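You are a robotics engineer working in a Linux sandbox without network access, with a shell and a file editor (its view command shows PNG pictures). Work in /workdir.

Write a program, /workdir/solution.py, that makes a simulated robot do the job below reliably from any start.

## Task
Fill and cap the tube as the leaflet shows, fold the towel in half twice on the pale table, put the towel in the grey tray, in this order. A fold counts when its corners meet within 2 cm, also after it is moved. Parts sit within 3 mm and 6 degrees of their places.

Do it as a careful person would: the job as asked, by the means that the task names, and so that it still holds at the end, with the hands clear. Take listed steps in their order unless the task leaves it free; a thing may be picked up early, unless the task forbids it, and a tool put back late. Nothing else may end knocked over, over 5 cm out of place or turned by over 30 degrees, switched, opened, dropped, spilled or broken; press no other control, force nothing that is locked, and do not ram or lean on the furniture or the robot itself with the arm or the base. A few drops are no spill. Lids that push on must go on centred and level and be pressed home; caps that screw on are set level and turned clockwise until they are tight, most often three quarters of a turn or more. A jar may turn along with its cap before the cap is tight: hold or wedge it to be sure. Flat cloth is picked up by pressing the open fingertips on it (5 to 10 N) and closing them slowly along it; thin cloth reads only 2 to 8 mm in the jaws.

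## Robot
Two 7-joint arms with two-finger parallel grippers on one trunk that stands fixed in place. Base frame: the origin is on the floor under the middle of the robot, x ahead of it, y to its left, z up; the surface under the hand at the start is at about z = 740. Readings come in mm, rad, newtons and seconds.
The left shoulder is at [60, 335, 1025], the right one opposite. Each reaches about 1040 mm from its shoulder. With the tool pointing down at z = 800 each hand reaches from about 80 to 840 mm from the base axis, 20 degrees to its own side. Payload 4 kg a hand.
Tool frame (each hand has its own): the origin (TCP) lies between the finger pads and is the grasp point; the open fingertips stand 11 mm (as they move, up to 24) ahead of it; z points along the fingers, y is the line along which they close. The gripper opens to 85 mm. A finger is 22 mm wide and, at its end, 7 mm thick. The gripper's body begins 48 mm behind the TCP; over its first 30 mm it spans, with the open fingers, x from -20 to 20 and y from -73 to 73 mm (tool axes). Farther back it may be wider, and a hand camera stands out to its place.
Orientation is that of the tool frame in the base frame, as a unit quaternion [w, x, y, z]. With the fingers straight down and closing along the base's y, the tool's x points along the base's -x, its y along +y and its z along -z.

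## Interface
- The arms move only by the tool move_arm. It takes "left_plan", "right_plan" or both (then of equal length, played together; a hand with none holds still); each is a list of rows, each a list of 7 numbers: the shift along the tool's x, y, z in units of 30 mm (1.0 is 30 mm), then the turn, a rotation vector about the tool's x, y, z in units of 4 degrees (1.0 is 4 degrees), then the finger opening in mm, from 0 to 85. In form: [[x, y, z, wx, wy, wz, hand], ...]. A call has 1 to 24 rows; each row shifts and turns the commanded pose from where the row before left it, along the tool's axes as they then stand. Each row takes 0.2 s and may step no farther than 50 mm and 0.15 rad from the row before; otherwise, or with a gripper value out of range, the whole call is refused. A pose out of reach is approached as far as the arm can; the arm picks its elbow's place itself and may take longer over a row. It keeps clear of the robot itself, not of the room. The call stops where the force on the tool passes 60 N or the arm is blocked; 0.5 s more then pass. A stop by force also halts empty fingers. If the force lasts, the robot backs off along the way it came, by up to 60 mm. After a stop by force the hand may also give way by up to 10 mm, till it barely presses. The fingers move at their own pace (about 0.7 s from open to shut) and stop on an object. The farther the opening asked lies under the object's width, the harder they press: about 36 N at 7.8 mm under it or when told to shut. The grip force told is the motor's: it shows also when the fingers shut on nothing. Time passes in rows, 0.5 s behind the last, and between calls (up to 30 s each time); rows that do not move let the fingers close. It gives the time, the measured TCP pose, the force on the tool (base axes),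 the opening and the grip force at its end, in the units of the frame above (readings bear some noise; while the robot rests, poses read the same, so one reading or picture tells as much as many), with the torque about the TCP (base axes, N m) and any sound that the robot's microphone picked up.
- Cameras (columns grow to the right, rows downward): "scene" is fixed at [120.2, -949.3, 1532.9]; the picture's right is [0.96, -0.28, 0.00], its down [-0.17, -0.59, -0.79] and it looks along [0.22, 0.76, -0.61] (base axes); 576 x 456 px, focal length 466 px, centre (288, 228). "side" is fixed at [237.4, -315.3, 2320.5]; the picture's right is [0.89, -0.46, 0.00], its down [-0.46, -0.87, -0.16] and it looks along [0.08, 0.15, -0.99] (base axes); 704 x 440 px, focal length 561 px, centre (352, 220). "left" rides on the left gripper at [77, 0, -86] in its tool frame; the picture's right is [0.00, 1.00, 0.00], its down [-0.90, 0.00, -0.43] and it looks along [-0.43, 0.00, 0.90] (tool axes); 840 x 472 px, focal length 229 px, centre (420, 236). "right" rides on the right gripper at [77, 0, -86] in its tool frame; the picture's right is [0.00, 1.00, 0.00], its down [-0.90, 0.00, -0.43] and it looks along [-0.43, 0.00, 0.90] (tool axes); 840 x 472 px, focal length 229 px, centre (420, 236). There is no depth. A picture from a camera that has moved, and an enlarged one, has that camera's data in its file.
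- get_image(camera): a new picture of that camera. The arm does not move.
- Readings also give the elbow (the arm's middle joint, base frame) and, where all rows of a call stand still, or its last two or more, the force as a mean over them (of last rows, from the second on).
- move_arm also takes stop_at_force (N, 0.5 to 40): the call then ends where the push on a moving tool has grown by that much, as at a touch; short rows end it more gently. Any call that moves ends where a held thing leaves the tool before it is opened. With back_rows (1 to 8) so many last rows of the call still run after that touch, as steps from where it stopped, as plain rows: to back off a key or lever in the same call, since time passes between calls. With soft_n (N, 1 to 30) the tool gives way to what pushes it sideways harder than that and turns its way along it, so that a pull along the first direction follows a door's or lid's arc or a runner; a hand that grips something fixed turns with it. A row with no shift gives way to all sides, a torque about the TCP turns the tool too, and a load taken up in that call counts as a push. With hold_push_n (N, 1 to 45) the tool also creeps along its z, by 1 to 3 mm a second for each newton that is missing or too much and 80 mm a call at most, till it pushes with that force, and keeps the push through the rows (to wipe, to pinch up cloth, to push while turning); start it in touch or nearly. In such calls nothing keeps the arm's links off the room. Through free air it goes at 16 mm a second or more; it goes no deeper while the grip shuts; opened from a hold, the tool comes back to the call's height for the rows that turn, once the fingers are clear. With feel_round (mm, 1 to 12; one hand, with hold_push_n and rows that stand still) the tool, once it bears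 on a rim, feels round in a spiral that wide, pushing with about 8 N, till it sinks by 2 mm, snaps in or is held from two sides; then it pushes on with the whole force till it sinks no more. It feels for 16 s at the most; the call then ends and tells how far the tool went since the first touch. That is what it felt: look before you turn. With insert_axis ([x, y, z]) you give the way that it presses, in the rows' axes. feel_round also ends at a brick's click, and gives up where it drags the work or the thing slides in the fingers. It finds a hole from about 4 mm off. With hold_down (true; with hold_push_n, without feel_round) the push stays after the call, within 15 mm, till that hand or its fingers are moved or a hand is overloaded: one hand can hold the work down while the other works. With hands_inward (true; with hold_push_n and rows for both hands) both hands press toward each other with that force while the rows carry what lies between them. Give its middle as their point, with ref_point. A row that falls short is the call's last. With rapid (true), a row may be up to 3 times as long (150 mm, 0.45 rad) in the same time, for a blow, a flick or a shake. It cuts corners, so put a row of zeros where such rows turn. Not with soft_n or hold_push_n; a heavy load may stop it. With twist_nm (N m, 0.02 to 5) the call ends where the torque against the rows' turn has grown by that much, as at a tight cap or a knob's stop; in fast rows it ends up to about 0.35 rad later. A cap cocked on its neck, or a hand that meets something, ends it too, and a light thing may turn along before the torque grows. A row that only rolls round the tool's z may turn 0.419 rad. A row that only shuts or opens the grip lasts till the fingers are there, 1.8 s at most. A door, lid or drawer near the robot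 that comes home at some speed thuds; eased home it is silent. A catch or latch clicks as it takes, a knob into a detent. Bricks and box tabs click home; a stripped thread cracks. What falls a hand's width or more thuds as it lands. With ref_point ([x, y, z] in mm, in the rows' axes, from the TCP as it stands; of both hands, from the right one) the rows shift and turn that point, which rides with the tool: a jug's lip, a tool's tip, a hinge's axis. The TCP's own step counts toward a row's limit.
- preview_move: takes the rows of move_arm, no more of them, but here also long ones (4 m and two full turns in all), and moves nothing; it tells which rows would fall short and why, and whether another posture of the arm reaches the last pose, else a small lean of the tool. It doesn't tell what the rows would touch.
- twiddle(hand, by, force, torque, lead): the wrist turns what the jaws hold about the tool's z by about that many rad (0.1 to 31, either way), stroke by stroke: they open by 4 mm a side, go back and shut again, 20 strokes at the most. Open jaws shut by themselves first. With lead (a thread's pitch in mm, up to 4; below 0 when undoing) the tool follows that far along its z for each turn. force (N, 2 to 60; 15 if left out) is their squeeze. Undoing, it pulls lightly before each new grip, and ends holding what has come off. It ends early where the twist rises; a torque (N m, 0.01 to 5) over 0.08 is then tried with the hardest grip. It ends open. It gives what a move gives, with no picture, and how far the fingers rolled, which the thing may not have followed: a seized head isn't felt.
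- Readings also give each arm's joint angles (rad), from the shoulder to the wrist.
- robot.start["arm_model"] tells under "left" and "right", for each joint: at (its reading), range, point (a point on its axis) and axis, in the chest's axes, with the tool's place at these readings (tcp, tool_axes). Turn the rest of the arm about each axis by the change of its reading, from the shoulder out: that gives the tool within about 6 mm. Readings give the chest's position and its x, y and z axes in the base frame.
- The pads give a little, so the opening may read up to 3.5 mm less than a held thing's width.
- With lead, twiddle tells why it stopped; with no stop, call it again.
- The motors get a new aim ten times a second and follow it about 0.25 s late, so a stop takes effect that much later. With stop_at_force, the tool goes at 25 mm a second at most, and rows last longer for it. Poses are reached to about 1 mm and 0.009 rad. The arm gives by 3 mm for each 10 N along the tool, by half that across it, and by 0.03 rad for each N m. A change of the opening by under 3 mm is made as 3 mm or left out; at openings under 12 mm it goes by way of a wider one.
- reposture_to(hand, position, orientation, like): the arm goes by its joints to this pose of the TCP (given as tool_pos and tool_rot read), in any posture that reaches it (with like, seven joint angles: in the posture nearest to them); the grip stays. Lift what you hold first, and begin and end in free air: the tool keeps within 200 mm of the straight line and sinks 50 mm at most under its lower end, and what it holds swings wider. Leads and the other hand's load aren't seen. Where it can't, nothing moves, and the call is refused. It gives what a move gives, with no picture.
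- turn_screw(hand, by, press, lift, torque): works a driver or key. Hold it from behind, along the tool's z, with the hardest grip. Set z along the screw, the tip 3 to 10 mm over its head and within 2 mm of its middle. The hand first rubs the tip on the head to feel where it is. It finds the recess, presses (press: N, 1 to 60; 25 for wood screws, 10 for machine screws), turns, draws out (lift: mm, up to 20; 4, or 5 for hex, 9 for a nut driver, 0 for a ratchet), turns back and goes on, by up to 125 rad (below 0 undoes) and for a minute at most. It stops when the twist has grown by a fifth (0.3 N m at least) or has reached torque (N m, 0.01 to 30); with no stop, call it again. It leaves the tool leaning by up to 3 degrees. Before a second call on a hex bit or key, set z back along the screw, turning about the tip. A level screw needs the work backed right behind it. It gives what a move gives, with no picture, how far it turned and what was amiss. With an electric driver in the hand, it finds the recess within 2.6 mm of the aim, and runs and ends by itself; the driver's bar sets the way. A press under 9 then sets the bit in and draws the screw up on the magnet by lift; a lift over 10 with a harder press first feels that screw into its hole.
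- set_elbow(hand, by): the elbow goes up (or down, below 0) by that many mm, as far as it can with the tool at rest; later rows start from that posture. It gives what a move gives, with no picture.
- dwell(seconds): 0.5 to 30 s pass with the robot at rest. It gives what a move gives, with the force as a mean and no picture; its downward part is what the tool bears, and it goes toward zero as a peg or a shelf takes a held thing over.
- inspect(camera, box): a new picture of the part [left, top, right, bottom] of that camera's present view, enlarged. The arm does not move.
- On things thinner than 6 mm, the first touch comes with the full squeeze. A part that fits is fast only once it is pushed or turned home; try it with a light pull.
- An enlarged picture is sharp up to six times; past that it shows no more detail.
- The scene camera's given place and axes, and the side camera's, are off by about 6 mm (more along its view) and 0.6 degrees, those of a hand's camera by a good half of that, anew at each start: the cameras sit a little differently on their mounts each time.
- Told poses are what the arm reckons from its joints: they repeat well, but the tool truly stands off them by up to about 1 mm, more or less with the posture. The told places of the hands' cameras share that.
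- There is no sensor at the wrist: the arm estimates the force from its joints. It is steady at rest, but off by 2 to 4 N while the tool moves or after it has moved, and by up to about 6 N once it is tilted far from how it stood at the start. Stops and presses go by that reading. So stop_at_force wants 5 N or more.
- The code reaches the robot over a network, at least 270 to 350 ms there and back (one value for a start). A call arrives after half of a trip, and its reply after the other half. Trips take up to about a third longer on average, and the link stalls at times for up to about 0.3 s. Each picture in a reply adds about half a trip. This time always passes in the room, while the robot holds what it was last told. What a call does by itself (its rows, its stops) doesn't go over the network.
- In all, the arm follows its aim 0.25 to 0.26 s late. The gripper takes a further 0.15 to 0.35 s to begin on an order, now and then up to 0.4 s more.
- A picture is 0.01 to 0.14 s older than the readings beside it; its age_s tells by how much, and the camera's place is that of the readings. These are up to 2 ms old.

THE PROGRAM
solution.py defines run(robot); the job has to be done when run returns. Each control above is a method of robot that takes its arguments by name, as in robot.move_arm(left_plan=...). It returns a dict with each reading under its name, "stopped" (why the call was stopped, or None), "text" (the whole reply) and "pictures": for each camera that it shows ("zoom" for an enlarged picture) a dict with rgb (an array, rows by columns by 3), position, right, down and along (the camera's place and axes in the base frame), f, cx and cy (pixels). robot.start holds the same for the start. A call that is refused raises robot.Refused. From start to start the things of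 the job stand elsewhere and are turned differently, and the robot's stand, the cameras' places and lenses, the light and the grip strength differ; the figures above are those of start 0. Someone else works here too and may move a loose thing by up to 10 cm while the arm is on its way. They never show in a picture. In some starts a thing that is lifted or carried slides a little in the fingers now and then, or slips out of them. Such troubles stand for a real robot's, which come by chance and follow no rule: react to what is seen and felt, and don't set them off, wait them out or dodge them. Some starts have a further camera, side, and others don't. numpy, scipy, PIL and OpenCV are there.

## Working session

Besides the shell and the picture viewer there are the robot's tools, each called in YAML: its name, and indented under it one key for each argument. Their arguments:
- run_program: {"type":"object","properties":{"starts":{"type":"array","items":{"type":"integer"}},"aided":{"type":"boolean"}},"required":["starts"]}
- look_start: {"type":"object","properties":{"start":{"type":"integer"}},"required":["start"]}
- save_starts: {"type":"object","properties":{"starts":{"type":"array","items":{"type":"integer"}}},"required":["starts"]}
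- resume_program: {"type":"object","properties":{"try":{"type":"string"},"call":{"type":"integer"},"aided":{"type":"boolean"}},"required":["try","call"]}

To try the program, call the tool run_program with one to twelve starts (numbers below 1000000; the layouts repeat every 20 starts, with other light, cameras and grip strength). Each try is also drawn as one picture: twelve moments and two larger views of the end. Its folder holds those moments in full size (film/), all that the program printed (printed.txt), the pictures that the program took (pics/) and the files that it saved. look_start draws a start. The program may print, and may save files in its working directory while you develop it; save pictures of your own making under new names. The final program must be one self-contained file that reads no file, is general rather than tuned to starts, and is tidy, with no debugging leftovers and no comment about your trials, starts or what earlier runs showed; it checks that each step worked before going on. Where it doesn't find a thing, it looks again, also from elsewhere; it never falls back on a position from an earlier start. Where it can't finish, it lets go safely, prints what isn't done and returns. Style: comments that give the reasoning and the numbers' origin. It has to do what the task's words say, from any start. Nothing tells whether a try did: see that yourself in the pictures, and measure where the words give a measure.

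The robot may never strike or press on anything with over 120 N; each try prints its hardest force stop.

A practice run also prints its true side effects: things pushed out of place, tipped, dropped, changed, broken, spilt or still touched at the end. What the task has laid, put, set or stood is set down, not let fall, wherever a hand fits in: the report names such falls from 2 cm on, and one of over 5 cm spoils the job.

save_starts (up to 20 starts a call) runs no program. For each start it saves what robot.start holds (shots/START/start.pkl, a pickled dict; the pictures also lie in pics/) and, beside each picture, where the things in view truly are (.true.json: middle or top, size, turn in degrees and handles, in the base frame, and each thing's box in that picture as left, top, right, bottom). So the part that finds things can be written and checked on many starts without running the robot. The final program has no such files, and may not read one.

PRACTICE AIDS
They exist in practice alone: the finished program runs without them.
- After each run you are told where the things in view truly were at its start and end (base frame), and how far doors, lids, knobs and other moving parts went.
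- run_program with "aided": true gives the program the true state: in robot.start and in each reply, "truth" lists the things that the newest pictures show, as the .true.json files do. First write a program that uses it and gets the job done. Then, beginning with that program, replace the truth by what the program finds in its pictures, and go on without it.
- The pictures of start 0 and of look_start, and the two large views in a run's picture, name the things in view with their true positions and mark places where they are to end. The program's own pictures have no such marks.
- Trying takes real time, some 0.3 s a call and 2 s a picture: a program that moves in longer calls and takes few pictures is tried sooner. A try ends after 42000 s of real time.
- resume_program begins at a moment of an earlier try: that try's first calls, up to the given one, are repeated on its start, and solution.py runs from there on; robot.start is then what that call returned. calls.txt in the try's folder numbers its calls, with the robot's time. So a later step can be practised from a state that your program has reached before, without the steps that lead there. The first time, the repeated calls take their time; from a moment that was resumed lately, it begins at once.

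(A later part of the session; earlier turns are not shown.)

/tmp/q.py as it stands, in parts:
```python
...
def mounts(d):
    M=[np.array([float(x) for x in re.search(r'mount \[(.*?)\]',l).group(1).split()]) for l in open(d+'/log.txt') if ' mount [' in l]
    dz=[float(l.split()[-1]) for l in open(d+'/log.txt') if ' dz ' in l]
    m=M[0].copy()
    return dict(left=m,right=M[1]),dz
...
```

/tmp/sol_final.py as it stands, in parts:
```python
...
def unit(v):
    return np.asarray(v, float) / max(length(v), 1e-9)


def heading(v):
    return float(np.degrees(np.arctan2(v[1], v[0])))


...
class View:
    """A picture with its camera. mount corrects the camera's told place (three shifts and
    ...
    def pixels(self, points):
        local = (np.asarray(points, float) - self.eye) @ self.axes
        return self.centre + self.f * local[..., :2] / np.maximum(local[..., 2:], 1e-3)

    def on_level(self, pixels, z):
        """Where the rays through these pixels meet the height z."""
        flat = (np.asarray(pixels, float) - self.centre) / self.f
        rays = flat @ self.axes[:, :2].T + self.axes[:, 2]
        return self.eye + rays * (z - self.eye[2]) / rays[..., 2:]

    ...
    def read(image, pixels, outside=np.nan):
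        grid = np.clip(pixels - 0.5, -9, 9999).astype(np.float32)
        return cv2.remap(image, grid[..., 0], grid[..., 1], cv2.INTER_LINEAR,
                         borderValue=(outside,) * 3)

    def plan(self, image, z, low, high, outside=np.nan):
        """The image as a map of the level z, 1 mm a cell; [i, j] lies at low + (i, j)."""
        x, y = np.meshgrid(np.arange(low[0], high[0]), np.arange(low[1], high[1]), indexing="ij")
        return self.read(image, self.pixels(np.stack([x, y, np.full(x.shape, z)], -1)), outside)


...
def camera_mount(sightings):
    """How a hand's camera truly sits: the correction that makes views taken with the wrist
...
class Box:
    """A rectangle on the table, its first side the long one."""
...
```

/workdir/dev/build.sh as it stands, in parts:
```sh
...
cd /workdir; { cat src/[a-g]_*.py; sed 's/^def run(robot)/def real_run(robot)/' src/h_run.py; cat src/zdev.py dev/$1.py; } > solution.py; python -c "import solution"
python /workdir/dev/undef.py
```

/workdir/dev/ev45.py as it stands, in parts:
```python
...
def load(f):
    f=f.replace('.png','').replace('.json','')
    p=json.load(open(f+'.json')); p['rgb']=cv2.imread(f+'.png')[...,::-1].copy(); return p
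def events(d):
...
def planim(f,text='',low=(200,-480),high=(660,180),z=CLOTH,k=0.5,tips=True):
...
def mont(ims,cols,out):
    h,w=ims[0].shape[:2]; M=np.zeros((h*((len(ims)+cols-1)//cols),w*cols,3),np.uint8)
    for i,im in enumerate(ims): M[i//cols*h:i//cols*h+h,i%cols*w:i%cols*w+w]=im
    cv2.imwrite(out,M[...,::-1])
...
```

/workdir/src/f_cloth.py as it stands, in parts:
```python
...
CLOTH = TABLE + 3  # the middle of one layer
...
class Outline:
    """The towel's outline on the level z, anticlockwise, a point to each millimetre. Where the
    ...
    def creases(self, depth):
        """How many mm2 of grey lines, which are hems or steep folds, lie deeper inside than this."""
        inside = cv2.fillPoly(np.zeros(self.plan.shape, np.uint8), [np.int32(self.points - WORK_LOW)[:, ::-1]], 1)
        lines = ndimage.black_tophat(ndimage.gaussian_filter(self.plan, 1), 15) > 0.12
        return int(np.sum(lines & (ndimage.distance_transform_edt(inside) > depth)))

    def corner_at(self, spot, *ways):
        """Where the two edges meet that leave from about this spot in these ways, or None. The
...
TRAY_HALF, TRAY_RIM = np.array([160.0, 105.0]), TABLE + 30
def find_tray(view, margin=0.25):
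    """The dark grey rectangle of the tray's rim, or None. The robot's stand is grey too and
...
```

```bash
cd /workdir && cat src/f_cloth.py; cat dev/ev45.py dev/ev45b.py dev/z45.py
```

```text
# ---------------------------------------------------------------- the towel in pictures

WORK_LOW, WORK_HIGH = np.array([100, -760]), np.array([800, 330])  # where the towel is looked for
CLOTH = TABLE + 3  # the middle of one layer


def left_of(v):
    return np.array([-v[1], v[0]])


class Outline:
    """The towel's outline on the level z, anticlockwise, a point to each millimetre. Where the
    towel shows in pieces, it is the largest one, or the largest near a given spot."""

    def __init__(self, view, z=CLOTH, spot=None):
        # Seen at a glancing angle the cloth greys. Against wood (-0.4) it still shows then.
        plan = self.plan = view.plan(view.teal, z, WORK_LOW, WORK_HIGH, 0)
        by_wood = (ndimage.maximum_filter(plan, 21) > 0.4) & (ndimage.minimum_filter(plan, 21) < -0.2)
        teal = plan > np.where(by_wood, 0.15, 0.3)
        teal = cv2.morphologyEx(np.uint8(teal), cv2.MORPH_CLOSE, np.ones((5, 5)))
        contours = cv2.findContours(teal, cv2.RETR_EXTERNAL, cv2.CHAIN_APPROX_NONE)[0]
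        if spot is not None:
            contours = [c for c in contours if cv2.pointPolygonTest(c, (spot - WORK_LOW)[::-1], True) > -50]
        points = max(contours, key=cv2.contourArea, default=np.zeros((3, 1, 2)))[:, 0, ::-1] + WORK_LOW
        self.area = cv2.contourArea(np.float32(points), True)
        if self.area < 0:
            points, self.area = points[::-1], -self.area
        points = ndimage.gaussian_filter1d(np.float64(points), 1.5, axis=0, mode="wrap")
        points = np.vstack([points, points[:1]])
        run = np.r_[0, np.cumsum(np.linalg.norm(np.diff(points, axis=0), axis=1))]
        self.points = np.column_stack([np.interp(np.arange(run[-1] + 0.01), run, c) for c in points.T])

    def angles(self, reach):
        """The inner angle at each point, between the points `reach` mm before and behind it."""
        a, b = (np.roll(self.points, shift, 0) - self.points for shift in (-reach, reach))
        return np.degrees(np.arctan2(a[:, 0] * b[:, 1] - a[:, 1] * b[:, 0], (a * b).sum(1))) % 360

    @cached_property
    def tips(self):
        if len(self.points) < 100:  # a speck, or nothing at all
            return []
        sharp = (self.angles(15) + self.angles(40)) / 2
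        found = np.flatnonzero((sharp == ndimage.minimum_filter1d(sharp, 41, mode="wrap")) & (sharp < 135))
        return [Tip(np.roll(self.points, -i, 0)) for i in found]

    @cached_property
    def corners(self):
        """Of a towel that lies square: far left, near left, near right and far right."""
        axes = Box(self.points).axes
        if abs(axes[0, 0]) <= abs(axes[0, 1]):
            axes = np.array([axes[1] * np.sign(axes[1, 0]), axes[0] * np.sign(axes[0, 1])])
        return np.array([self.points[np.argmax(self.points @ (np.array(way) @ axes))]
                         for way in ((1, 1), (-1, 1), (-1, -1), (1, -1))])

    def creases(self, depth):
        """How many mm2 of grey lines, which are hems or steep folds, lie deeper inside than this."""
        inside = cv2.fillPoly(np.zeros(self.plan.shape, np.uint8), [np.int32(self.points - WORK_LOW)[:, ::-1]], 1)
        lines = ndimage.black_tophat(ndimage.gaussian_filter(self.plan, 1), 15) > 0.12
        return int(np.sum(lines & (ndimage.distance_transform_edt(inside) > depth)))

    def corner_at(self, spot, *ways):
        """Where the two edges meet that leave from about this spot in these ways, or None. The
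        outline's own point would not do for layers that lie a little askew."""
        for _ in range(2):
            for way in ways:
                along, aside = ((self.points - spot) @ np.transpose([way, left_of(way)])).T
                edge = aside[(18 < along) & (along < 65) & (abs(aside) < 40)]
                if len(edge) < 25:
                    return None
                spot = spot + np.median(edge) * left_of(way)
        return spot

    def tip_near(self, spot, within=np.inf):
        near = [tip for tip in self.tips if length(tip.p - spot[:2]) < within]
        return min(near, key=lambda tip: length(tip.p - spot[:2]), default=None)


class Tip:
    """A point of the outline that juts out. edges are the ways in which the outline leaves it,
    the second one anticlockwise of the first, and runs tell how far it follows each of them."""

    def __init__(self, points):
        self.sides = points[:len(points) // 2], points[:len(points) // 2:-1]
        self.p, self.edges, self.runs, feet = points[0], [], [], []
        self.end = points[0]  # where the outline itself turns
        for side in self.sides:
            near = side[8:60] if len(side) > 20 else side
            edge = np.linalg.svd(near - near.mean(axis=0))[2][0]
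            self.edges.append(edge * np.sign(edge @ (near[-1] - self.p)))
            feet.append(near.mean(axis=0))
            astray = abs((side - feet[-1]) @ left_of(edge)) > 3 + 0.06 * np.arange(len(side))
            self.runs.append(int(np.argmax(np.r_[astray[8:], True])) + 8)
        self.angle = (heading(self.edges[1]) - heading(self.edges[0])) % 360
        self.inward = toward(heading(self.edges[0]) + self.angle / 2)
        # A corner that lies single and flat is square, and blur only rounds it a little.
        self.clean = 72 < self.angle < 112 and min(self.runs) > 55
        if self.clean:
            crossing = feet[0] + self.edges[0] * np.linalg.solve(np.transpose(self.edges), feet[1] - feet[0])[0]
            self.clean = length(crossing - self.p) < 9
            self.p = crossing if self.clean else self.p


def stacked_corners(view, spot, ways, top_z, low_z):
    """The corners that show in a close look at a stack of them: the top layer's, and the two
    that jut out farthest from the outline. ways lead from about there along the edges."""
    # Each hem draws a thin line, which parts the top layer from the ones below. It is many
    # times as steep as the weave and the grain.
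    slope = np.linalg.norm([ndimage.gaussian_gradient_magnitude(c, 1.2) for c in np.moveaxis(view.logs, -1, 0)], axis=0)
    cloth = ndimage.binary_opening(view.teal > 0.2, iterations=2)
    smooth = ndimage.binary_opening(cloth & (slope <= 3 * np.median(slope[cloth])), iterations=4)
    cells = np.mgrid[-30:55:0.25, -30:55:0.25].transpose(1, 2, 0)  # along the two ways
    smooth, cloth = (view.read(np.float32(mask), view.pixels(np.insert(spot + cells @ ways, 2, z, axis=-1)), 0) > 0.5
                     for mask, z in ((smooth, top_z), (cloth, low_z)))

    def inmost(mask):  # the patch that fills the last 25 by 25 mm
        patch = ndimage.label(mask)[0]
        return patch == np.bincount(patch[-100:, -100:][mask[-100:, -100:]]).argmax()

    # Where one hem is faint, the top layer's patch leaks round the end of the other. That shows when
    # it is grown anew from 22 mm inside toward the corner, widening by no more than hems slant.
    top = inmost(smooth)
    for rows in (top, top.T):
        grown = np.vstack([rows[:-130], inmost(rows[-130:])])
        for i in range(len(rows) - 131, -1, -1):
            grown[i] &= ndimage.binary_dilation(grown[i + 1]) if i % 3 == 0 else grown[i + 1]
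        if np.sum(rows.any(axis=0) & ~grown.any(axis=0)) > 12:  # 3 mm; grain in a shadow makes less
            rows[:] = grown
    top, low = cells[top] - 1, cells[cloth & (np.linalg.norm(cells, axis=-1) < 45)]  # the line hides a millimetre
    outmost = [top[np.argmin(top @ (1, 1))], low[np.argmin(low @ (3, 1))], low[np.argmin(low @ (1, 3))]]
    return spot + np.array(outmost) @ ways


TRAY_HALF, TRAY_RIM = np.array([160.0, 105.0]), TABLE + 30


def find_tray(view, margin=0.25):
    """The dark grey rectangle of the tray's rim, or None. The robot's stand is grey too and
    may adjoin it in the picture, so a rectangle of the right size is placed first."""
    red, green, blue = np.moveaxis(view.plan(view.logs, TRAY_RIM, WORK_LOW, WORK_HIGH), -1, 0)
    teal = view.plan(view.teal, TRAY_RIM, WORK_LOW, WORK_HIGH) > 0.3
    table = np.s_[160:600, 80:800]
    cooler = blue - red - np.nanpercentile((blue - red)[table], 25)
    darker = np.nanpercentile(green[table], 75) - green
    # The tray is cooler than the wood by 0.4. In glare the wood's red clips and that shrinks, so
    # less and less is asked of what is darker than the table.
    grey = np.float32((cooler > np.where(darker > 0.1, margin, 0.25)) & (cooler < 1) & (green > 3.2) & ~teal)
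    cells = np.mgrid[-180:181:4, -180:181:4].transpose(1, 2, 0)
    best = 0, None, None
    for angle in range(-45, 46, 3):
        out = (abs(cells @ np.transpose([toward(angle), toward(angle + 90)])) - TRAY_HALF).max(axis=-1)
        inside, around = (-30 < out) & (out < 0), (0 < out) & (out < 16)
        score = cv2.filter2D(grey[::4, ::4], -1, np.float32(inside / inside.sum() - around / around.sum()),
                             borderType=cv2.BORDER_CONSTANT)
        if score.max() > best[0]:
            best = score.max(), 4 * np.array(np.unravel_index(score.argmax(), score.shape)), angle
    if best[0] < 0.6:
        return find_tray(view, margin - 0.13) if margin > -0.1 else None
    cells = np.argwhere(ndimage.binary_opening(grey, iterations=2))
    out = (abs((cells - best[1]) @ np.transpose([toward(best[2]), toward(best[2] + 90)])) - TRAY_HALF).max(axis=-1)
    return Box(cells[out < 9] + WORK_LOW)


def rising_line(view, channel, near, far, faint):
    """The straight line across the towel's place, between two values of x, beyond which a channel
    is higher than before it. Returns a point on it and its normal, or None if there is none."""
    low, high = np.array([near - 120, -260]), np.array([far + 120, 40])
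    towel = ndimage.binary_dilation(view.plan(view.teal, TABLE, low, high) > 0.2, iterations=6)
    plan = np.where(towel, np.nan, view.plan(channel, TABLE, low, high))
    x, y = np.mgrid[near - 30:far + 30, low[1]:high[1]:3]
    best = 0.55, None
    for slope in np.arange(-0.5, 0.51, 0.02):
        rows = plan[np.int32(x + slope * (y + 110)) - low[0], y - low[1]]
        before, beyond = (np.mean([np.roll(rows, side * d, 0) for d in (2, 4, 6, 9)], axis=0) for side in (1, -1))
        step = (beyond - before)[30:-30] / faint
        # The cap lets a whole faint line beat a bold stretch; the rest finds the line's middle.
        seen = np.maximum(np.isfinite(step).sum(axis=1), 50)
        score = np.nansum(np.clip(step, -1, 1) + np.clip(step, 0, 4) / 20, axis=1) / seen
        if score.max() > best[0]:
            best = score.max(), (np.array([near + score.argmax(), -110.0]), unit([1, -slope]))
    return best[1]
import sys,glob,json,os,pickle
import numpy as np,cv2
sys.path.insert(0,'/workdir')
from solution import *
def load(f):
    f=f.replace('.png','').replace('.json','')
    p=json.load(open(f+'.json')); p['rgb']=cv2.imread(f+'.png')[...,::-1].copy(); return p
def events(d):
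    calls=[l.split() for l in open(d+'/calls.txt')]
    pics=sorted(glob.glob(d+'/pics/*.json'),key=lambda f:int(os.path.basename(f).split('_')[0]))
    it=iter([p for p in pics if not os.path.basename(p).startswith('000')])
    ev=[];started=False
    for c in calls:
        e=dict(n=int(c[0]),t=float(c[1]),call=c[3],kind=c[3][0])
        if c[3] in('get_image','inspect'):
            f=next(it);j=json.load(open(f));b=os.path.basename(f)[:-5]
            started=started or 'right' in b
            e.update(f=f,j=j,kind='Z' if 'zoom' in b else 'T' if 'left' in b and j['position'][2]>1100 and abs(j['right'][0]+.5)<.1 else 'O' if 'right' in b and abs(j['position'][2]-1146)<4 else 'L' if 'left' in b else 'R')
        if started: ev.append(e)
    return ev
def planim(f,text='',low=(200,-480),high=(660,180),z=CLOTH,k=0.5,tips=True):
    v=View(load(f)); low=np.array(low);high=np.array(high)
    im=np.nan_to_num(v.plan(np.float32(v.rgb),z,low,high,0)).astype(np.uint8).copy()
    if tips:
        for t in Outline(v,z).tips:
            p=(t.p-low)[::-1]
            cv2.circle(im,(int(p[0]),int(p[1])),7,(255,0,0) if t.clean else (0,0,255),2)
    im=cv2.resize(np.ascontiguousarray(im[::-1,::-1]),None,fx=k,fy=k,interpolation=cv2.INTER_AREA)
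    cv2.putText(im,text,(2,12),0,0.42,(255,0,255),1,cv2.LINE_AA)
    return im
def mont(ims,cols,out):
    h,w=ims[0].shape[:2]; M=np.zeros((h*((len(ims)+cols-1)//cols),w*cols,3),np.uint8)
    for i,im in enumerate(ims): M[i//cols*h:i//cols*h+h,i%cols*w:i%cols*w+w]=im
    cv2.imwrite(out,M[...,::-1])
if __name__=='__main__':
    ev=events(sys.argv[1]); ims=[]
    main=[i for i,e in enumerate(ev) if e['kind'] in 'TO']
    for a,b in zip(main,main[1:]+[len(ev)]):
        e=ev[a]; s=''.join(x['kind'] for x in ev[a+1:b]).replace('s','')
        import re
        s=re.sub('m+',lambda m:str(len(m.group())),s)
        print(e['kind'],e['n'],int(e['t']),s)
        ims.append(planim(e['f'],f"{e['kind']}{e['t']:.0f} {s[:24]}",k=0.42))
    mont(ims[int(sys.argv[3]) if len(sys.argv)>3 else 0:][:42],7,sys.argv[2])
from ev45 import *
import re
ims=[]
for d in sys.argv[2:]:
    ev=events(d)
    main=[i for i,e in enumerate(ev) if e['kind'] in 'TO']
    for a,b in zip(main,main[1:]+[len(ev)]):
        e=ev[a]; s=''.join(x['kind'] for x in ev[a+1:b]).replace('s','')
        s=re.sub('m+',lambda m:str(len(m.group())),s)
        if e['kind']=='T' and 'd1L' in s:
            Ls=[x for x in ev[a+1:b] if x['kind']=='L']
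            ok=b<len(ev) and ev[b]['kind']=='O' and s.endswith('L8')
            ims.append(planim(e['f'],f"{d[-3:]} T{e['t']:.0f} {s[:24]}",k=0.42))
            ims.append(planim(Ls[-1]['f'],'OK' if ok else 'no',k=0.42))
print(len(ims))
mont(ims[:48],6,sys.argv[1]+'1.png')
if len(ims)>48: mont(ims[48:96],6,sys.argv[1]+'2.png')
from ev45 import *
ims=[]
for a in sys.argv[1:]:
    st,n=a.split(':')
    v=View(load(f'runs/045_start{st}/pics/{n}_zoom.png'))
    c=v.on_level(np.array(v.rgb.shape[1::-1])/2,760)[:2].round()
    x,y=np.meshgrid(np.arange(c[0]+55,c[0]-55,-.3),np.arange(c[1]+55,c[1]-55,-.3),indexing='ij')
    im=np.nan_to_num(v.read(np.float32(v.rgb),v.pixels(np.stack([x,y,np.full(x.shape,758.)],-1)),0)).astype(np.uint8).copy()
    cv2.putText(im,a,(2,14),0,0.5,(255,0,255),1,cv2.LINE_AA); cv2.line(im,(5,360),(72,360),(255,0,0),2)
    ims.append(im)
mont(ims,5,'/tmp/m1.png')
```

```bash
cd /workdir && cat > /tmp/a.py <<'E'
import sys; sys.path.insert(0,'/workdir/dev')
from ev45 import *
ims=[]
for n in (150,153,160,163,167,170,179,183,187,190):
    p=load(f'runs/049_start414/pics/{n}_left'); print(n,np.round(p['position']),np.round(p['right'],2),np.round(p['along'],2))
    im=cv2.resize(p['rgb'],None,fx=.55,fy=.55,interpolation=cv2.INTER_AREA); cv2.putText(im,str(n),(2,14),0,0.5,(255,0,255),1); ims.append(im)
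mont(ims,3,'/tmp/m1.png')
ims=[]
for st,ts in ((428,(959,1675,2034,2460)),(444,(445,)),(417,(740,)),(421,(556,))):
    ev=events(f'runs/049_start{st}')
    for t in ts:
        e=min((e for e in ev if e['kind']=='O'),key=lambda e:abs(e['t']-t))
        o=Outline(View(load(e['f'])),CLOTH+2 if st in(428,444) else CLOTH+15); r=o.corners
        c=[o.corner_at(r[i],unit(r[i-1]-r[i]),unit(r[i-3]-r[i])) for i in range(4)]
        print(st,t,np.round(np.linalg.norm(c-np.roll(c,-1,0),axis=1)),'fill',o.area/np.prod(2*Box(o.points).half),'creases',o.creases(20))
        ims.append(planim(e['f'],f'{st} {t}',low=(260,-290),high=(620,140),k=0.9,tips=False))
mont(ims,4,'/tmp/m2.png')
E
python /tmp/a.py
```

```text
150 [368. 366. 990.] [-0.49 -0.87  0.06] [-0.42  0.17 -0.89]
153 [307. 396. 977.] [ 0.2  -0.98 -0.  ] [-0.42 -0.08 -0.9 ]
160 [ 450.  185. 1088.] [ 0.2  -0.98 -0.  ] [-0.42 -0.08 -0.9 ]
163 [ 468.  213. 1107.] [ 0.17 -0.99  0.  ] [-0.43 -0.08 -0.9 ]
167 [368. 357. 987.] [-0.5  -0.87  0.02] [-0.42  0.22 -0.88]
170 [307. 395. 978.] [ 0.18 -0.98 -0.01] [-0.43 -0.07 -0.9 ]
179 [ 450.  186. 1088.] [ 0.18 -0.98  0.  ] [-0.43 -0.08 -0.9 ]
183 [ 467.  214. 1108.] [ 0.17 -0.99  0.01] [-0.42 -0.08 -0.91]
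187 [368. 355. 989.] [-0.5  -0.87  0.01] [-0.42  0.23 -0.88]
190 [307. 397. 978.] [ 0.2  -0.98 -0.  ] [-0.42 -0.08 -0.9 ]
428 959 [219. 284. 220. 274.] fill 0.9653284332632176 creases 0
428 1675 [220. 287. 218. 273.] fill 0.9683169986909466 creases 0
428 2034 [220. 286. 219. 275.] fill 0.9685711536244713 creases 0
428 2460 [217. 278. 221. 274.] fill 0.9718119404495721 creases 0
444 445 [208. 284. 206. 275.] fill 0.940517960058383 creases 0
417 740 [228. 179. 257. 146.] fill 0.8553250234163955 creases 189
421 556 [239.  45. 215. 145.] fill 0.6703653564848165 creases 690
```

View /tmp/m1.png

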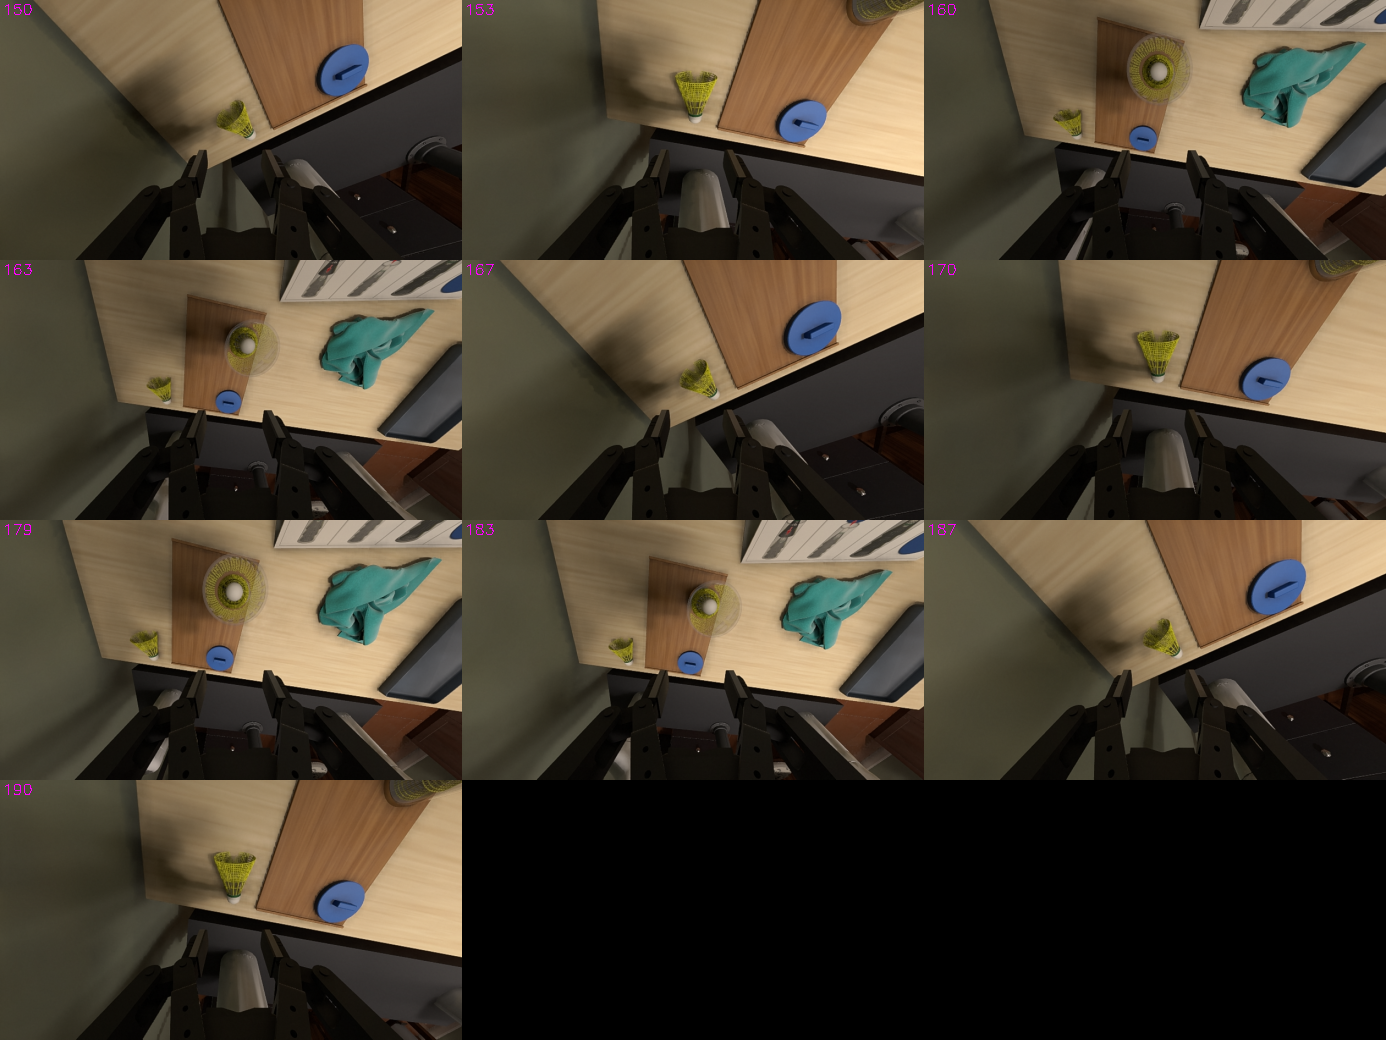

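View /tmp/m2.png

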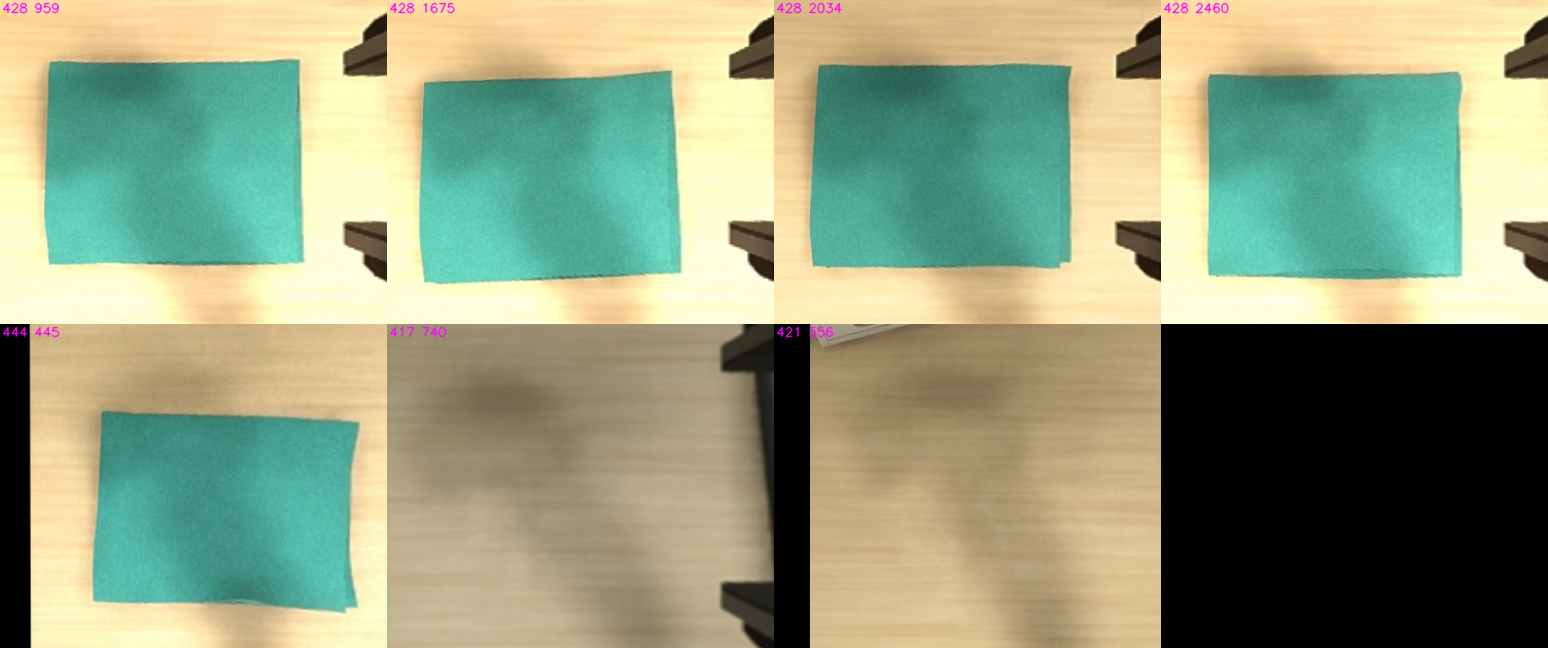

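```bash
cd /workdir && cat src/b_view.py | sed -n 1,140p; cat > /tmp/b.py <<'E'
import sys; sys.path.insert(0,'/workdir/dev')
from ev45 import *
np.set_printoptions(suppress=True,precision=2,linewidth=200)
M={}
for d in sorted(glob.glob('runs/049_start*')+glob.glob('runs/045_start*')):
    ev=events(d); R=[e for e in ev if 'j' in e and 'right' in e['f'] and abs(e['j']['position'][2]-1156)<4]
    if len(R)<3: continue
    by={}
    for e in R[:6]:
        by[int(round(heading(np.array(e['j']['right']))/20))]=e
    vs=[View(load(e['f'])) for e in by.values()]
    tr=[find_tray(v) for v in vs]
    if any(t is None for t in tr): print(d,'none'); continue
    m=camera_mount([(v,np.c_[t.corners,[TRAY_RIM]*4]) for v,t in zip(vs,tr)])
    M[d]=m
    print(d[-12:],len(vs),m,[ (t.centre.round(),t.half.round()) for t in tr])
pickle.dump(M,open('/tmp/mounts.pkl','wb'))
E
python /tmp/b.py | sed 's/array//g'
```

```text
# ---------------------------------------------------------------- pictures

class View:
    """A picture with its camera. mount corrects the camera's told place (three shifts and
    three turns in its own axes)."""

    def __init__(self, picture, mount=np.zeros(6)):
        self.picture = picture
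        self.rgb = np.asarray(picture["rgb"])
        self.f, self.centre = picture["f"], np.array([picture["cx"], picture["cy"]], float)
        self.remount(mount)

    def remount(self, mount):
        told = np.array([self.picture[k] for k in ("right", "down", "along")], float).T
        self.eye = np.array(self.picture["position"], float) + told @ mount[:3]
        self.axes = told @ turn(mount[3:])

    # Ratios of colours hardly change with shade or exposure. The added 8 grey levels keep
    # the grain of dark pixels out of them.
    @cached_property
    def logs(self):
        return np.log(cv2.GaussianBlur(self.rgb.astype(np.float32), (0, 0), 0.8) + 8)

    @cached_property
    def blue(self):
        """High on the cap, and higher on corks and clear plastic than on any wood."""
        return self.logs[..., 2] - self.logs[..., 0]

    @cached_property
    def yellow(self):
        """High on the shuttles' skirts alone."""
        red, green, blue = np.moveaxis(self.logs, -1, 0)
        return green - blue - abs(green - red)

    @cached_property
    def is_yellow(self):
        return self.yellow > np.median(self.yellow) + 0.25

    @cached_property
    def clear(self):
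        """Blue, but for the skirts and their mirror images in the tube's wall."""
        skirts = cv2.dilate(np.uint8(self.yellow > np.median(self.yellow) + 0.15), np.ones((5, 5)))
        return np.where(skirts, np.float32(np.nan), self.blue)

    @cached_property
    def green(self):
        """High on the band under each cork."""
        return self.logs[..., 1] - np.maximum(self.logs[..., 0], self.logs[..., 2])

    @cached_property
    def teal(self):
        """About 1 on the towel, and under 0.2 on wood, tray, wall and cap."""
        red, green, blue = np.moveaxis(self.logs, -1, 0)
        return np.minimum(green, blue) - red - 3 * np.maximum(0, blue - green - 0.1)

    def pixels(self, points):
        local = (np.asarray(points, float) - self.eye) @ self.axes
        return self.centre + self.f * local[..., :2] / np.maximum(local[..., 2:], 1e-3)

    def on_level(self, pixels, z):
        """Where the rays through these pixels meet the height z."""
        flat = (np.asarray(pixels, float) - self.centre) / self.f
        rays = flat @ self.axes[:, :2].T + self.axes[:, 2]
        return self.eye + rays * (z - self.eye[2]) / rays[..., 2:]

    @staticmethod
    def read(image, pixels, outside=np.nan):
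        grid = np.clip(pixels - 0.5, -9, 9999).astype(np.float32)
        return cv2.remap(image, grid[..., 0], grid[..., 1], cv2.INTER_LINEAR,
                         borderValue=(outside,) * 3)

    def plan(self, image, z, low, high, outside=np.nan):
        """The image as a map of the level z, 1 mm a cell; [i, j] lies at low + (i, j)."""
        x, y = np.meshgrid(np.arange(low[0], high[0]), np.arange(low[1], high[1]), indexing="ij")
        return self.read(image, self.pixels(np.stack([x, y, np.full(x.shape, z)], -1)), outside)


class Ring:
    """A circle that shows in one channel of a picture as a step down from its inside to its
    outside. Only the part within `arc` degrees of the direction `side` is used."""

    def __init__(self, view, channel, centre, axis, radius, side=UP, arc=180):
        self.view, self.channel = view, channel
        axis = unit(axis)
        side = side if arc < 180 else np.array([1, 0.3, 0])
        first = unit(side - (side @ axis) * axis)
        angles = np.radians(np.linspace(-arc, arc, 72))[:, None]
        self.outward = np.cos(angles) * first + np.sin(angles) * np.cross(axis, first)
        self.points = centre + radius * self.outward

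    def find_edges(self, reach):
        """Finds the steepest step up to `reach` mm off each point of the ring."""
        middle = self.view.pixels(self.points)
        along = np.gradient(middle, axis=0)
        normal = along[:, ::-1] * [1, -1] / (np.linalg.norm(along, axis=1, keepdims=True) + 1e-9)
        normal *= np.sign(((self.view.pixels(self.points + self.outward) - middle) * normal).sum())
        scale = self.view.f / ((self.points - self.view.eye) @ self.view.axes[:, 2])  # px per mm
        gap = max(0.8, 1 / scale.mean())
        offsets = np.linspace(-reach, reach, 41)
        inside, outside = (
            self.view.read(getattr(self.view, self.channel), middle[:, None]
                           + (offsets + shift)[None, :, None] * (scale[:, None] * normal)[:, None])
            for shift in (-gap, gap))
        steps = ndimage.uniform_filter1d(np.nan_to_num(inside - outside), 3, axis=0)
        best = steps.argmax(axis=1)
        strength = np.where((best > 0) & (best < 40), steps.max(axis=1), 0)
        self.usable = strength > max(0.2 * np.median(strength), 0.01)
        self.found = middle + (offsets[best] * scale)[:, None] * normal
        self.normal = normal / scale[:, None]

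    def misfit(self, ring):
        """How far (mm) the edges found for this ring lie from another one."""
        return ((ring.view.pixels(ring.points) - self.found) * self.normal).sum(axis=1)[self.usable]


def ring_votes(plan, radius, faint):
    """At each cell of a map, the share of a ring around it on which the map falls outward.
    Slopes above `faint` (per mm) all count alike, so a whole weak ring beats a crisp arc."""
    gx, gy = np.nan_to_num(np.gradient(cv2.GaussianBlur(plan, (0, 0), 1.5)))
    size = np.maximum(np.hypot(gx, gy), faint)
    x, y = np.mgrid[-50:51, -50:51]
    r = np.maximum(np.hypot(x, y), 1)
    band = abs(r - radius) < 1.5
    return -sum(cv2.filter2D(g / size, -1, (band * d / r / band.sum()).astype(np.float32))
                for g, d in ((gx, x), (gy, y)))


def line_votes(plan, radius, faint):
    """The same for a thin bright ring: the share of it that stands above the map 3 mm to
    either side. The edge of a solid thing earns nothing."""
    def shifted(image, by):
        return cv2.warpAffine(image, np.float32([[1, 0, -by[1]], [0, 1, -by[0]]]), image.shape[::-1])

    plan = cv2.GaussianBlur(np.nan_to_num(plan, nan=9), (0, 0), 0.8)
    total = 0
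    for angle in np.arange(0, 180, 7.5):
        out, along = toward(angle), toward(angle + 90)
        line = (plan + shifted(plan, 2 * along) + shifted(plan, -2 * along)) / 3
        crest = np.clip((line - np.maximum(shifted(line, 3 * out), shifted(line, -3 * out)) - 0.002) / faint, 0, 1)
045_start300 3 [-0.57  1.83  0.92 -0.1   0.06  0.04] [(([ 416., -486.]), ([156., 102.])), (([ 422., -488.]), ([155., 102.])), (([ 420., -484.]), ([156., 102.]))]
045_start301 2 [-0.05  0.29 -1.57 -0.3  -1.09 -0.15] [(([ 380., -502.]), ([157., 103.])), (([ 381., -500.]), ([155., 101.]))]
045_start303 3 [-0.74  1.75  0.03 -0.12  0.02  0.01] [(([ 423., -508.]), ([160., 105.])), (([ 428., -511.]), ([160., 105.])), (([ 427., -507.]), ([160., 105.]))]
045_start304 3 [-1.52  0.15 -0.4  -0.09  0.02  0.01] [(([ 403., -483.]), ([156., 102.])), (([ 404., -487.]), ([155., 102.])), (([ 405., -485.]), ([155., 101.]))]
045_start306 3 [ 1.29  1.42  2.51  0.05 -0.28  0.19] [(([ 377., -476.]), ([160., 104.])), (([ 379., -478.]), ([162., 104.])), (([ 380., -475.]), ([159., 104.]))]
045_start309 3 [-0.6   2.34 -1.43 -0.04 -0.16  0.13] [(([ 472., -447.]), ([154., 100.])), (([ 476., -450.]), ([152.,  99.])), (([ 477., -447.]), ([154., 100.]))]
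045_start312 4 [ 6.34  1.47  3.03 -0.09  0.09  0.31] [(([ 385., -534.]), ([158., 104.])), (([ 384., -533.]), ([158., 104.])), (([ 395., -520.]), ([158., 104.])), (([ 384., -521.]), ([158., 103.]))]
045_start313 3 [-1.52  5.77  2.94 -0.15  0.    0.03] [(([ 417., -465.]), ([161., 106.])), (([ 431., -473.]), ([161., 105.])), (([ 428., -463.]), ([161., 105.]))]
045_start315 3 [ 1.32 -2.   -1.23 -0.04  0.14 -0.09] [(([ 413., -487.]), ([160., 105.])), (([ 411., -481.]), ([160., 105.])), (([ 409., -486.]), ([160., 105.]))]
045_start316 4 [ 1.63 -0.86  1.63 -0.1   0.19 -0.29] [(([ 379., -511.]), ([160., 104.])), (([ 379., -512.]), ([160., 104.])), (([ 382., -507.]), ([159., 105.])), (([ 379., -508.]), ([160., 104.]))]
045_start318 3 [-0.62 -0.53 -3.88 -0.09  0.18 -0.  ] [(([ 402., -498.]), ([154., 101.])), (([ 401., -497.]), ([154., 101.])), (([ 400., -498.]), ([154., 100.]))]
049_start402 3 [ 1.03 -1.74 -4.82  0.05  0.18 -0.  ] [(([ 403., -485.]), ([157., 102.])), (([ 398., -479.]), ([156., 102.])), (([ 397., -485.]), ([157., 102.]))]
049_start405 3 [ 1.05  3.61  1.29 -0.17 -0.03  0.14] [(([ 433., -438.]), ([156., 102.])), (([ 444., -439.]), ([156., 102.])), (([ 439., -434.]), ([156., 102.]))]
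049_start407 3 [-0.03  2.    0.45  0.04 -0.21 -0.07] [(([ 472., -443.]), ([157., 102.])), (([ 475., -448.]), ([155., 102.])), (([ 476., -444.]), ([155., 102.]))]
049_start410 3 [ 1.82 -0.08  0.22 -0.02  0.06 -0.01] [(([ 385., -511.]), ([158., 104.])), (([ 387., -506.]), ([158., 103.])), (([ 384., -508.]), ([158., 103.]))]
049_start411 3 [-3.98  0.16  0.89 -0.11  0.    0.02] [(([ 400., -512.]), ([160., 105.])), (([ 399., -520.]), ([159., 105.])), (([ 404., -516.]), ([160., 105.]))]
049_start417 4 [-0.25  1.31  0.16 -0.07 -0.19 -0.03] [(([ 450., -382.]), ([159., 104.])), (([ 450., -381.]), ([158., 103.])), (([ 452., -386.]), ([158., 103.])), (([ 454., -383.]), ([158., 103.]))]
049_start419 3 [-0.51 -1.16  0.48  0.18 -0.05 -0.04] [(([ 395., -484.]), ([158., 104.])), (([ 389., -484.]), ([159., 103.])), (([ 392., -487.]), ([158., 103.]))]
049_start421 3 [ 3.37  1.    1.32 -0.12  0.21  0.02] [(([ 381., -506.]), ([159., 104.])), (([ 388., -498.]), ([158., 104.])), (([ 380., -498.]), ([159., 103.]))]
049_start428 3 [-0.57 -4.22 16.55 -0.22 -0.09  0.05] [(([ 419., -433.]), ([159., 107.])), (([ 424., -440.]), ([154., 101.])), (([ 423., -438.]), ([157., 101.]))]
049_start435 3 [-2.11 -1.4   4.96 -0.11  0.03  0.  ] [(([ 408., -477.]), ([161., 107.])), (([ 411., -484.]), ([155., 102.])), (([ 411., -484.]), ([156., 101.]))]
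049_start444 3 [-0.39 -1.7  -1.34  0.01  0.08 -0.02] [(([ 405., -485.]), ([157., 102.])), (([ 402., -484.]), ([156., 102.])), (([ 402., -487.]), ([156., 102.]))]
```

```bash
cd /workdir && grep -n "def camera_mount" -A 32 src/*.py | cut -d- -f3- ; cat > /tmp/c.py <<'E'
import sys; sys.path.insert(0,'/workdir/dev')
from ev45 import *
ims=[]
for st in (428,435):
    d=f'runs/049_start{st}'
    ev=events(d); R=[e for e in ev if 'j' in e and 'right' in e['f'] and abs(e['j']['position'][2]-1156)<4][:3]
    for e in R:
        v=View(load(e['f'])); t=find_tray(v); low=np.array([220,-640]); high=np.array([660,-260])
        im=np.nan_to_num(v.plan(np.float32(v.rgb),TRAY_RIM,low,high,0)).astype(np.uint8).copy()
        cv2.polylines(im,[np.int32((t.corners-low)[:,::-1].round())],True,(255,0,0),1)
        ims.append(im)
mont(ims,3,'/tmp/m1.png')
ims=[]
for st,ns in ((410,(343,625,985,963,473)),(444,(635,613,479)),(402,(322,471)),(405,(346,460,607)),(417,(313,)),(419,(391,)),(435,(312,)),(411,(349,326)),(421,(470,634))):
  for n in ns:
    v=View(load(f'runs/049_start{st}/pics/{n}_zoom.png'))
    c=v.on_level(np.array(v.rgb.shape[1::-1])/2,760)[:2].round()
    x,y=np.meshgrid(np.arange(c[0]+50,c[0]-50,-.33),np.arange(c[1]+50,c[1]-50,-.33),indexing='ij')
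    im=np.nan_to_num(v.read(np.float32(v.rgb),v.pixels(np.stack([x,y,np.full(x.shape,758.)],-1)),0)).astype(np.uint8).copy()
    cv2.putText(im,f'{st}:{n}',(2,14),0,0.5,(255,0,255),1,cv2.LINE_AA); cv2.line(im,(5,295),(66,295),(255,0,0),2)
    ims.append(im)
mont(ims,5,'/tmp/m2.png')
E
python /tmp/c.py
```

```text
src/c_parts.py:169:def camera_mount(sightings):
    """How a hand's camera truly sits: the correction that makes views taken with the wrist
    turned different ways agree. Each sighting is a view and a thing's marks as it shows them."""
    if not sightings:
        return np.zeros(6)
    firsts = np.array([points[0] for _, points in sightings])
    same = np.linalg.norm(firsts[:, None] - firsts, axis=2) < 30
    marks = [(view, view.pixels(points), points[:, 2:]) for view, points in sightings]
    spread = np.array([3, 3, 5, 0.4, 0.4, 0.4])  # the stated error of a hand's camera

    def misfit(mount):
        for view, _ in sightings:
            view.remount(mount)
        spots = np.array([view.on_level(pixels, z)[:, :2].ravel() for view, pixels, z in marks])
        means = same @ spots / same.sum(axis=1)[:, None]
        return np.concatenate([(spots - means).ravel() / 0.7, mount / spread])

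    mount = least_squares(misfit, np.zeros(6), loss="soft_l1").x
    misfit(mount)
    return mount


class Box:
    """A rectangle on the table, its first side the long one."""

    def __init__(self, points):
        centre, size, angle = cv2.minAreaRect(np.float32(points))
        along = toward(angle if size[0] > size[1] else angle + 90)
        along = along if along[0] > 0 else -along
        self.centre, self.half = np.array(centre), np.array([max(size), min(size)]) / 2
        self.axes = np.array([along, [-along[1], along[0]]])

    @property
```

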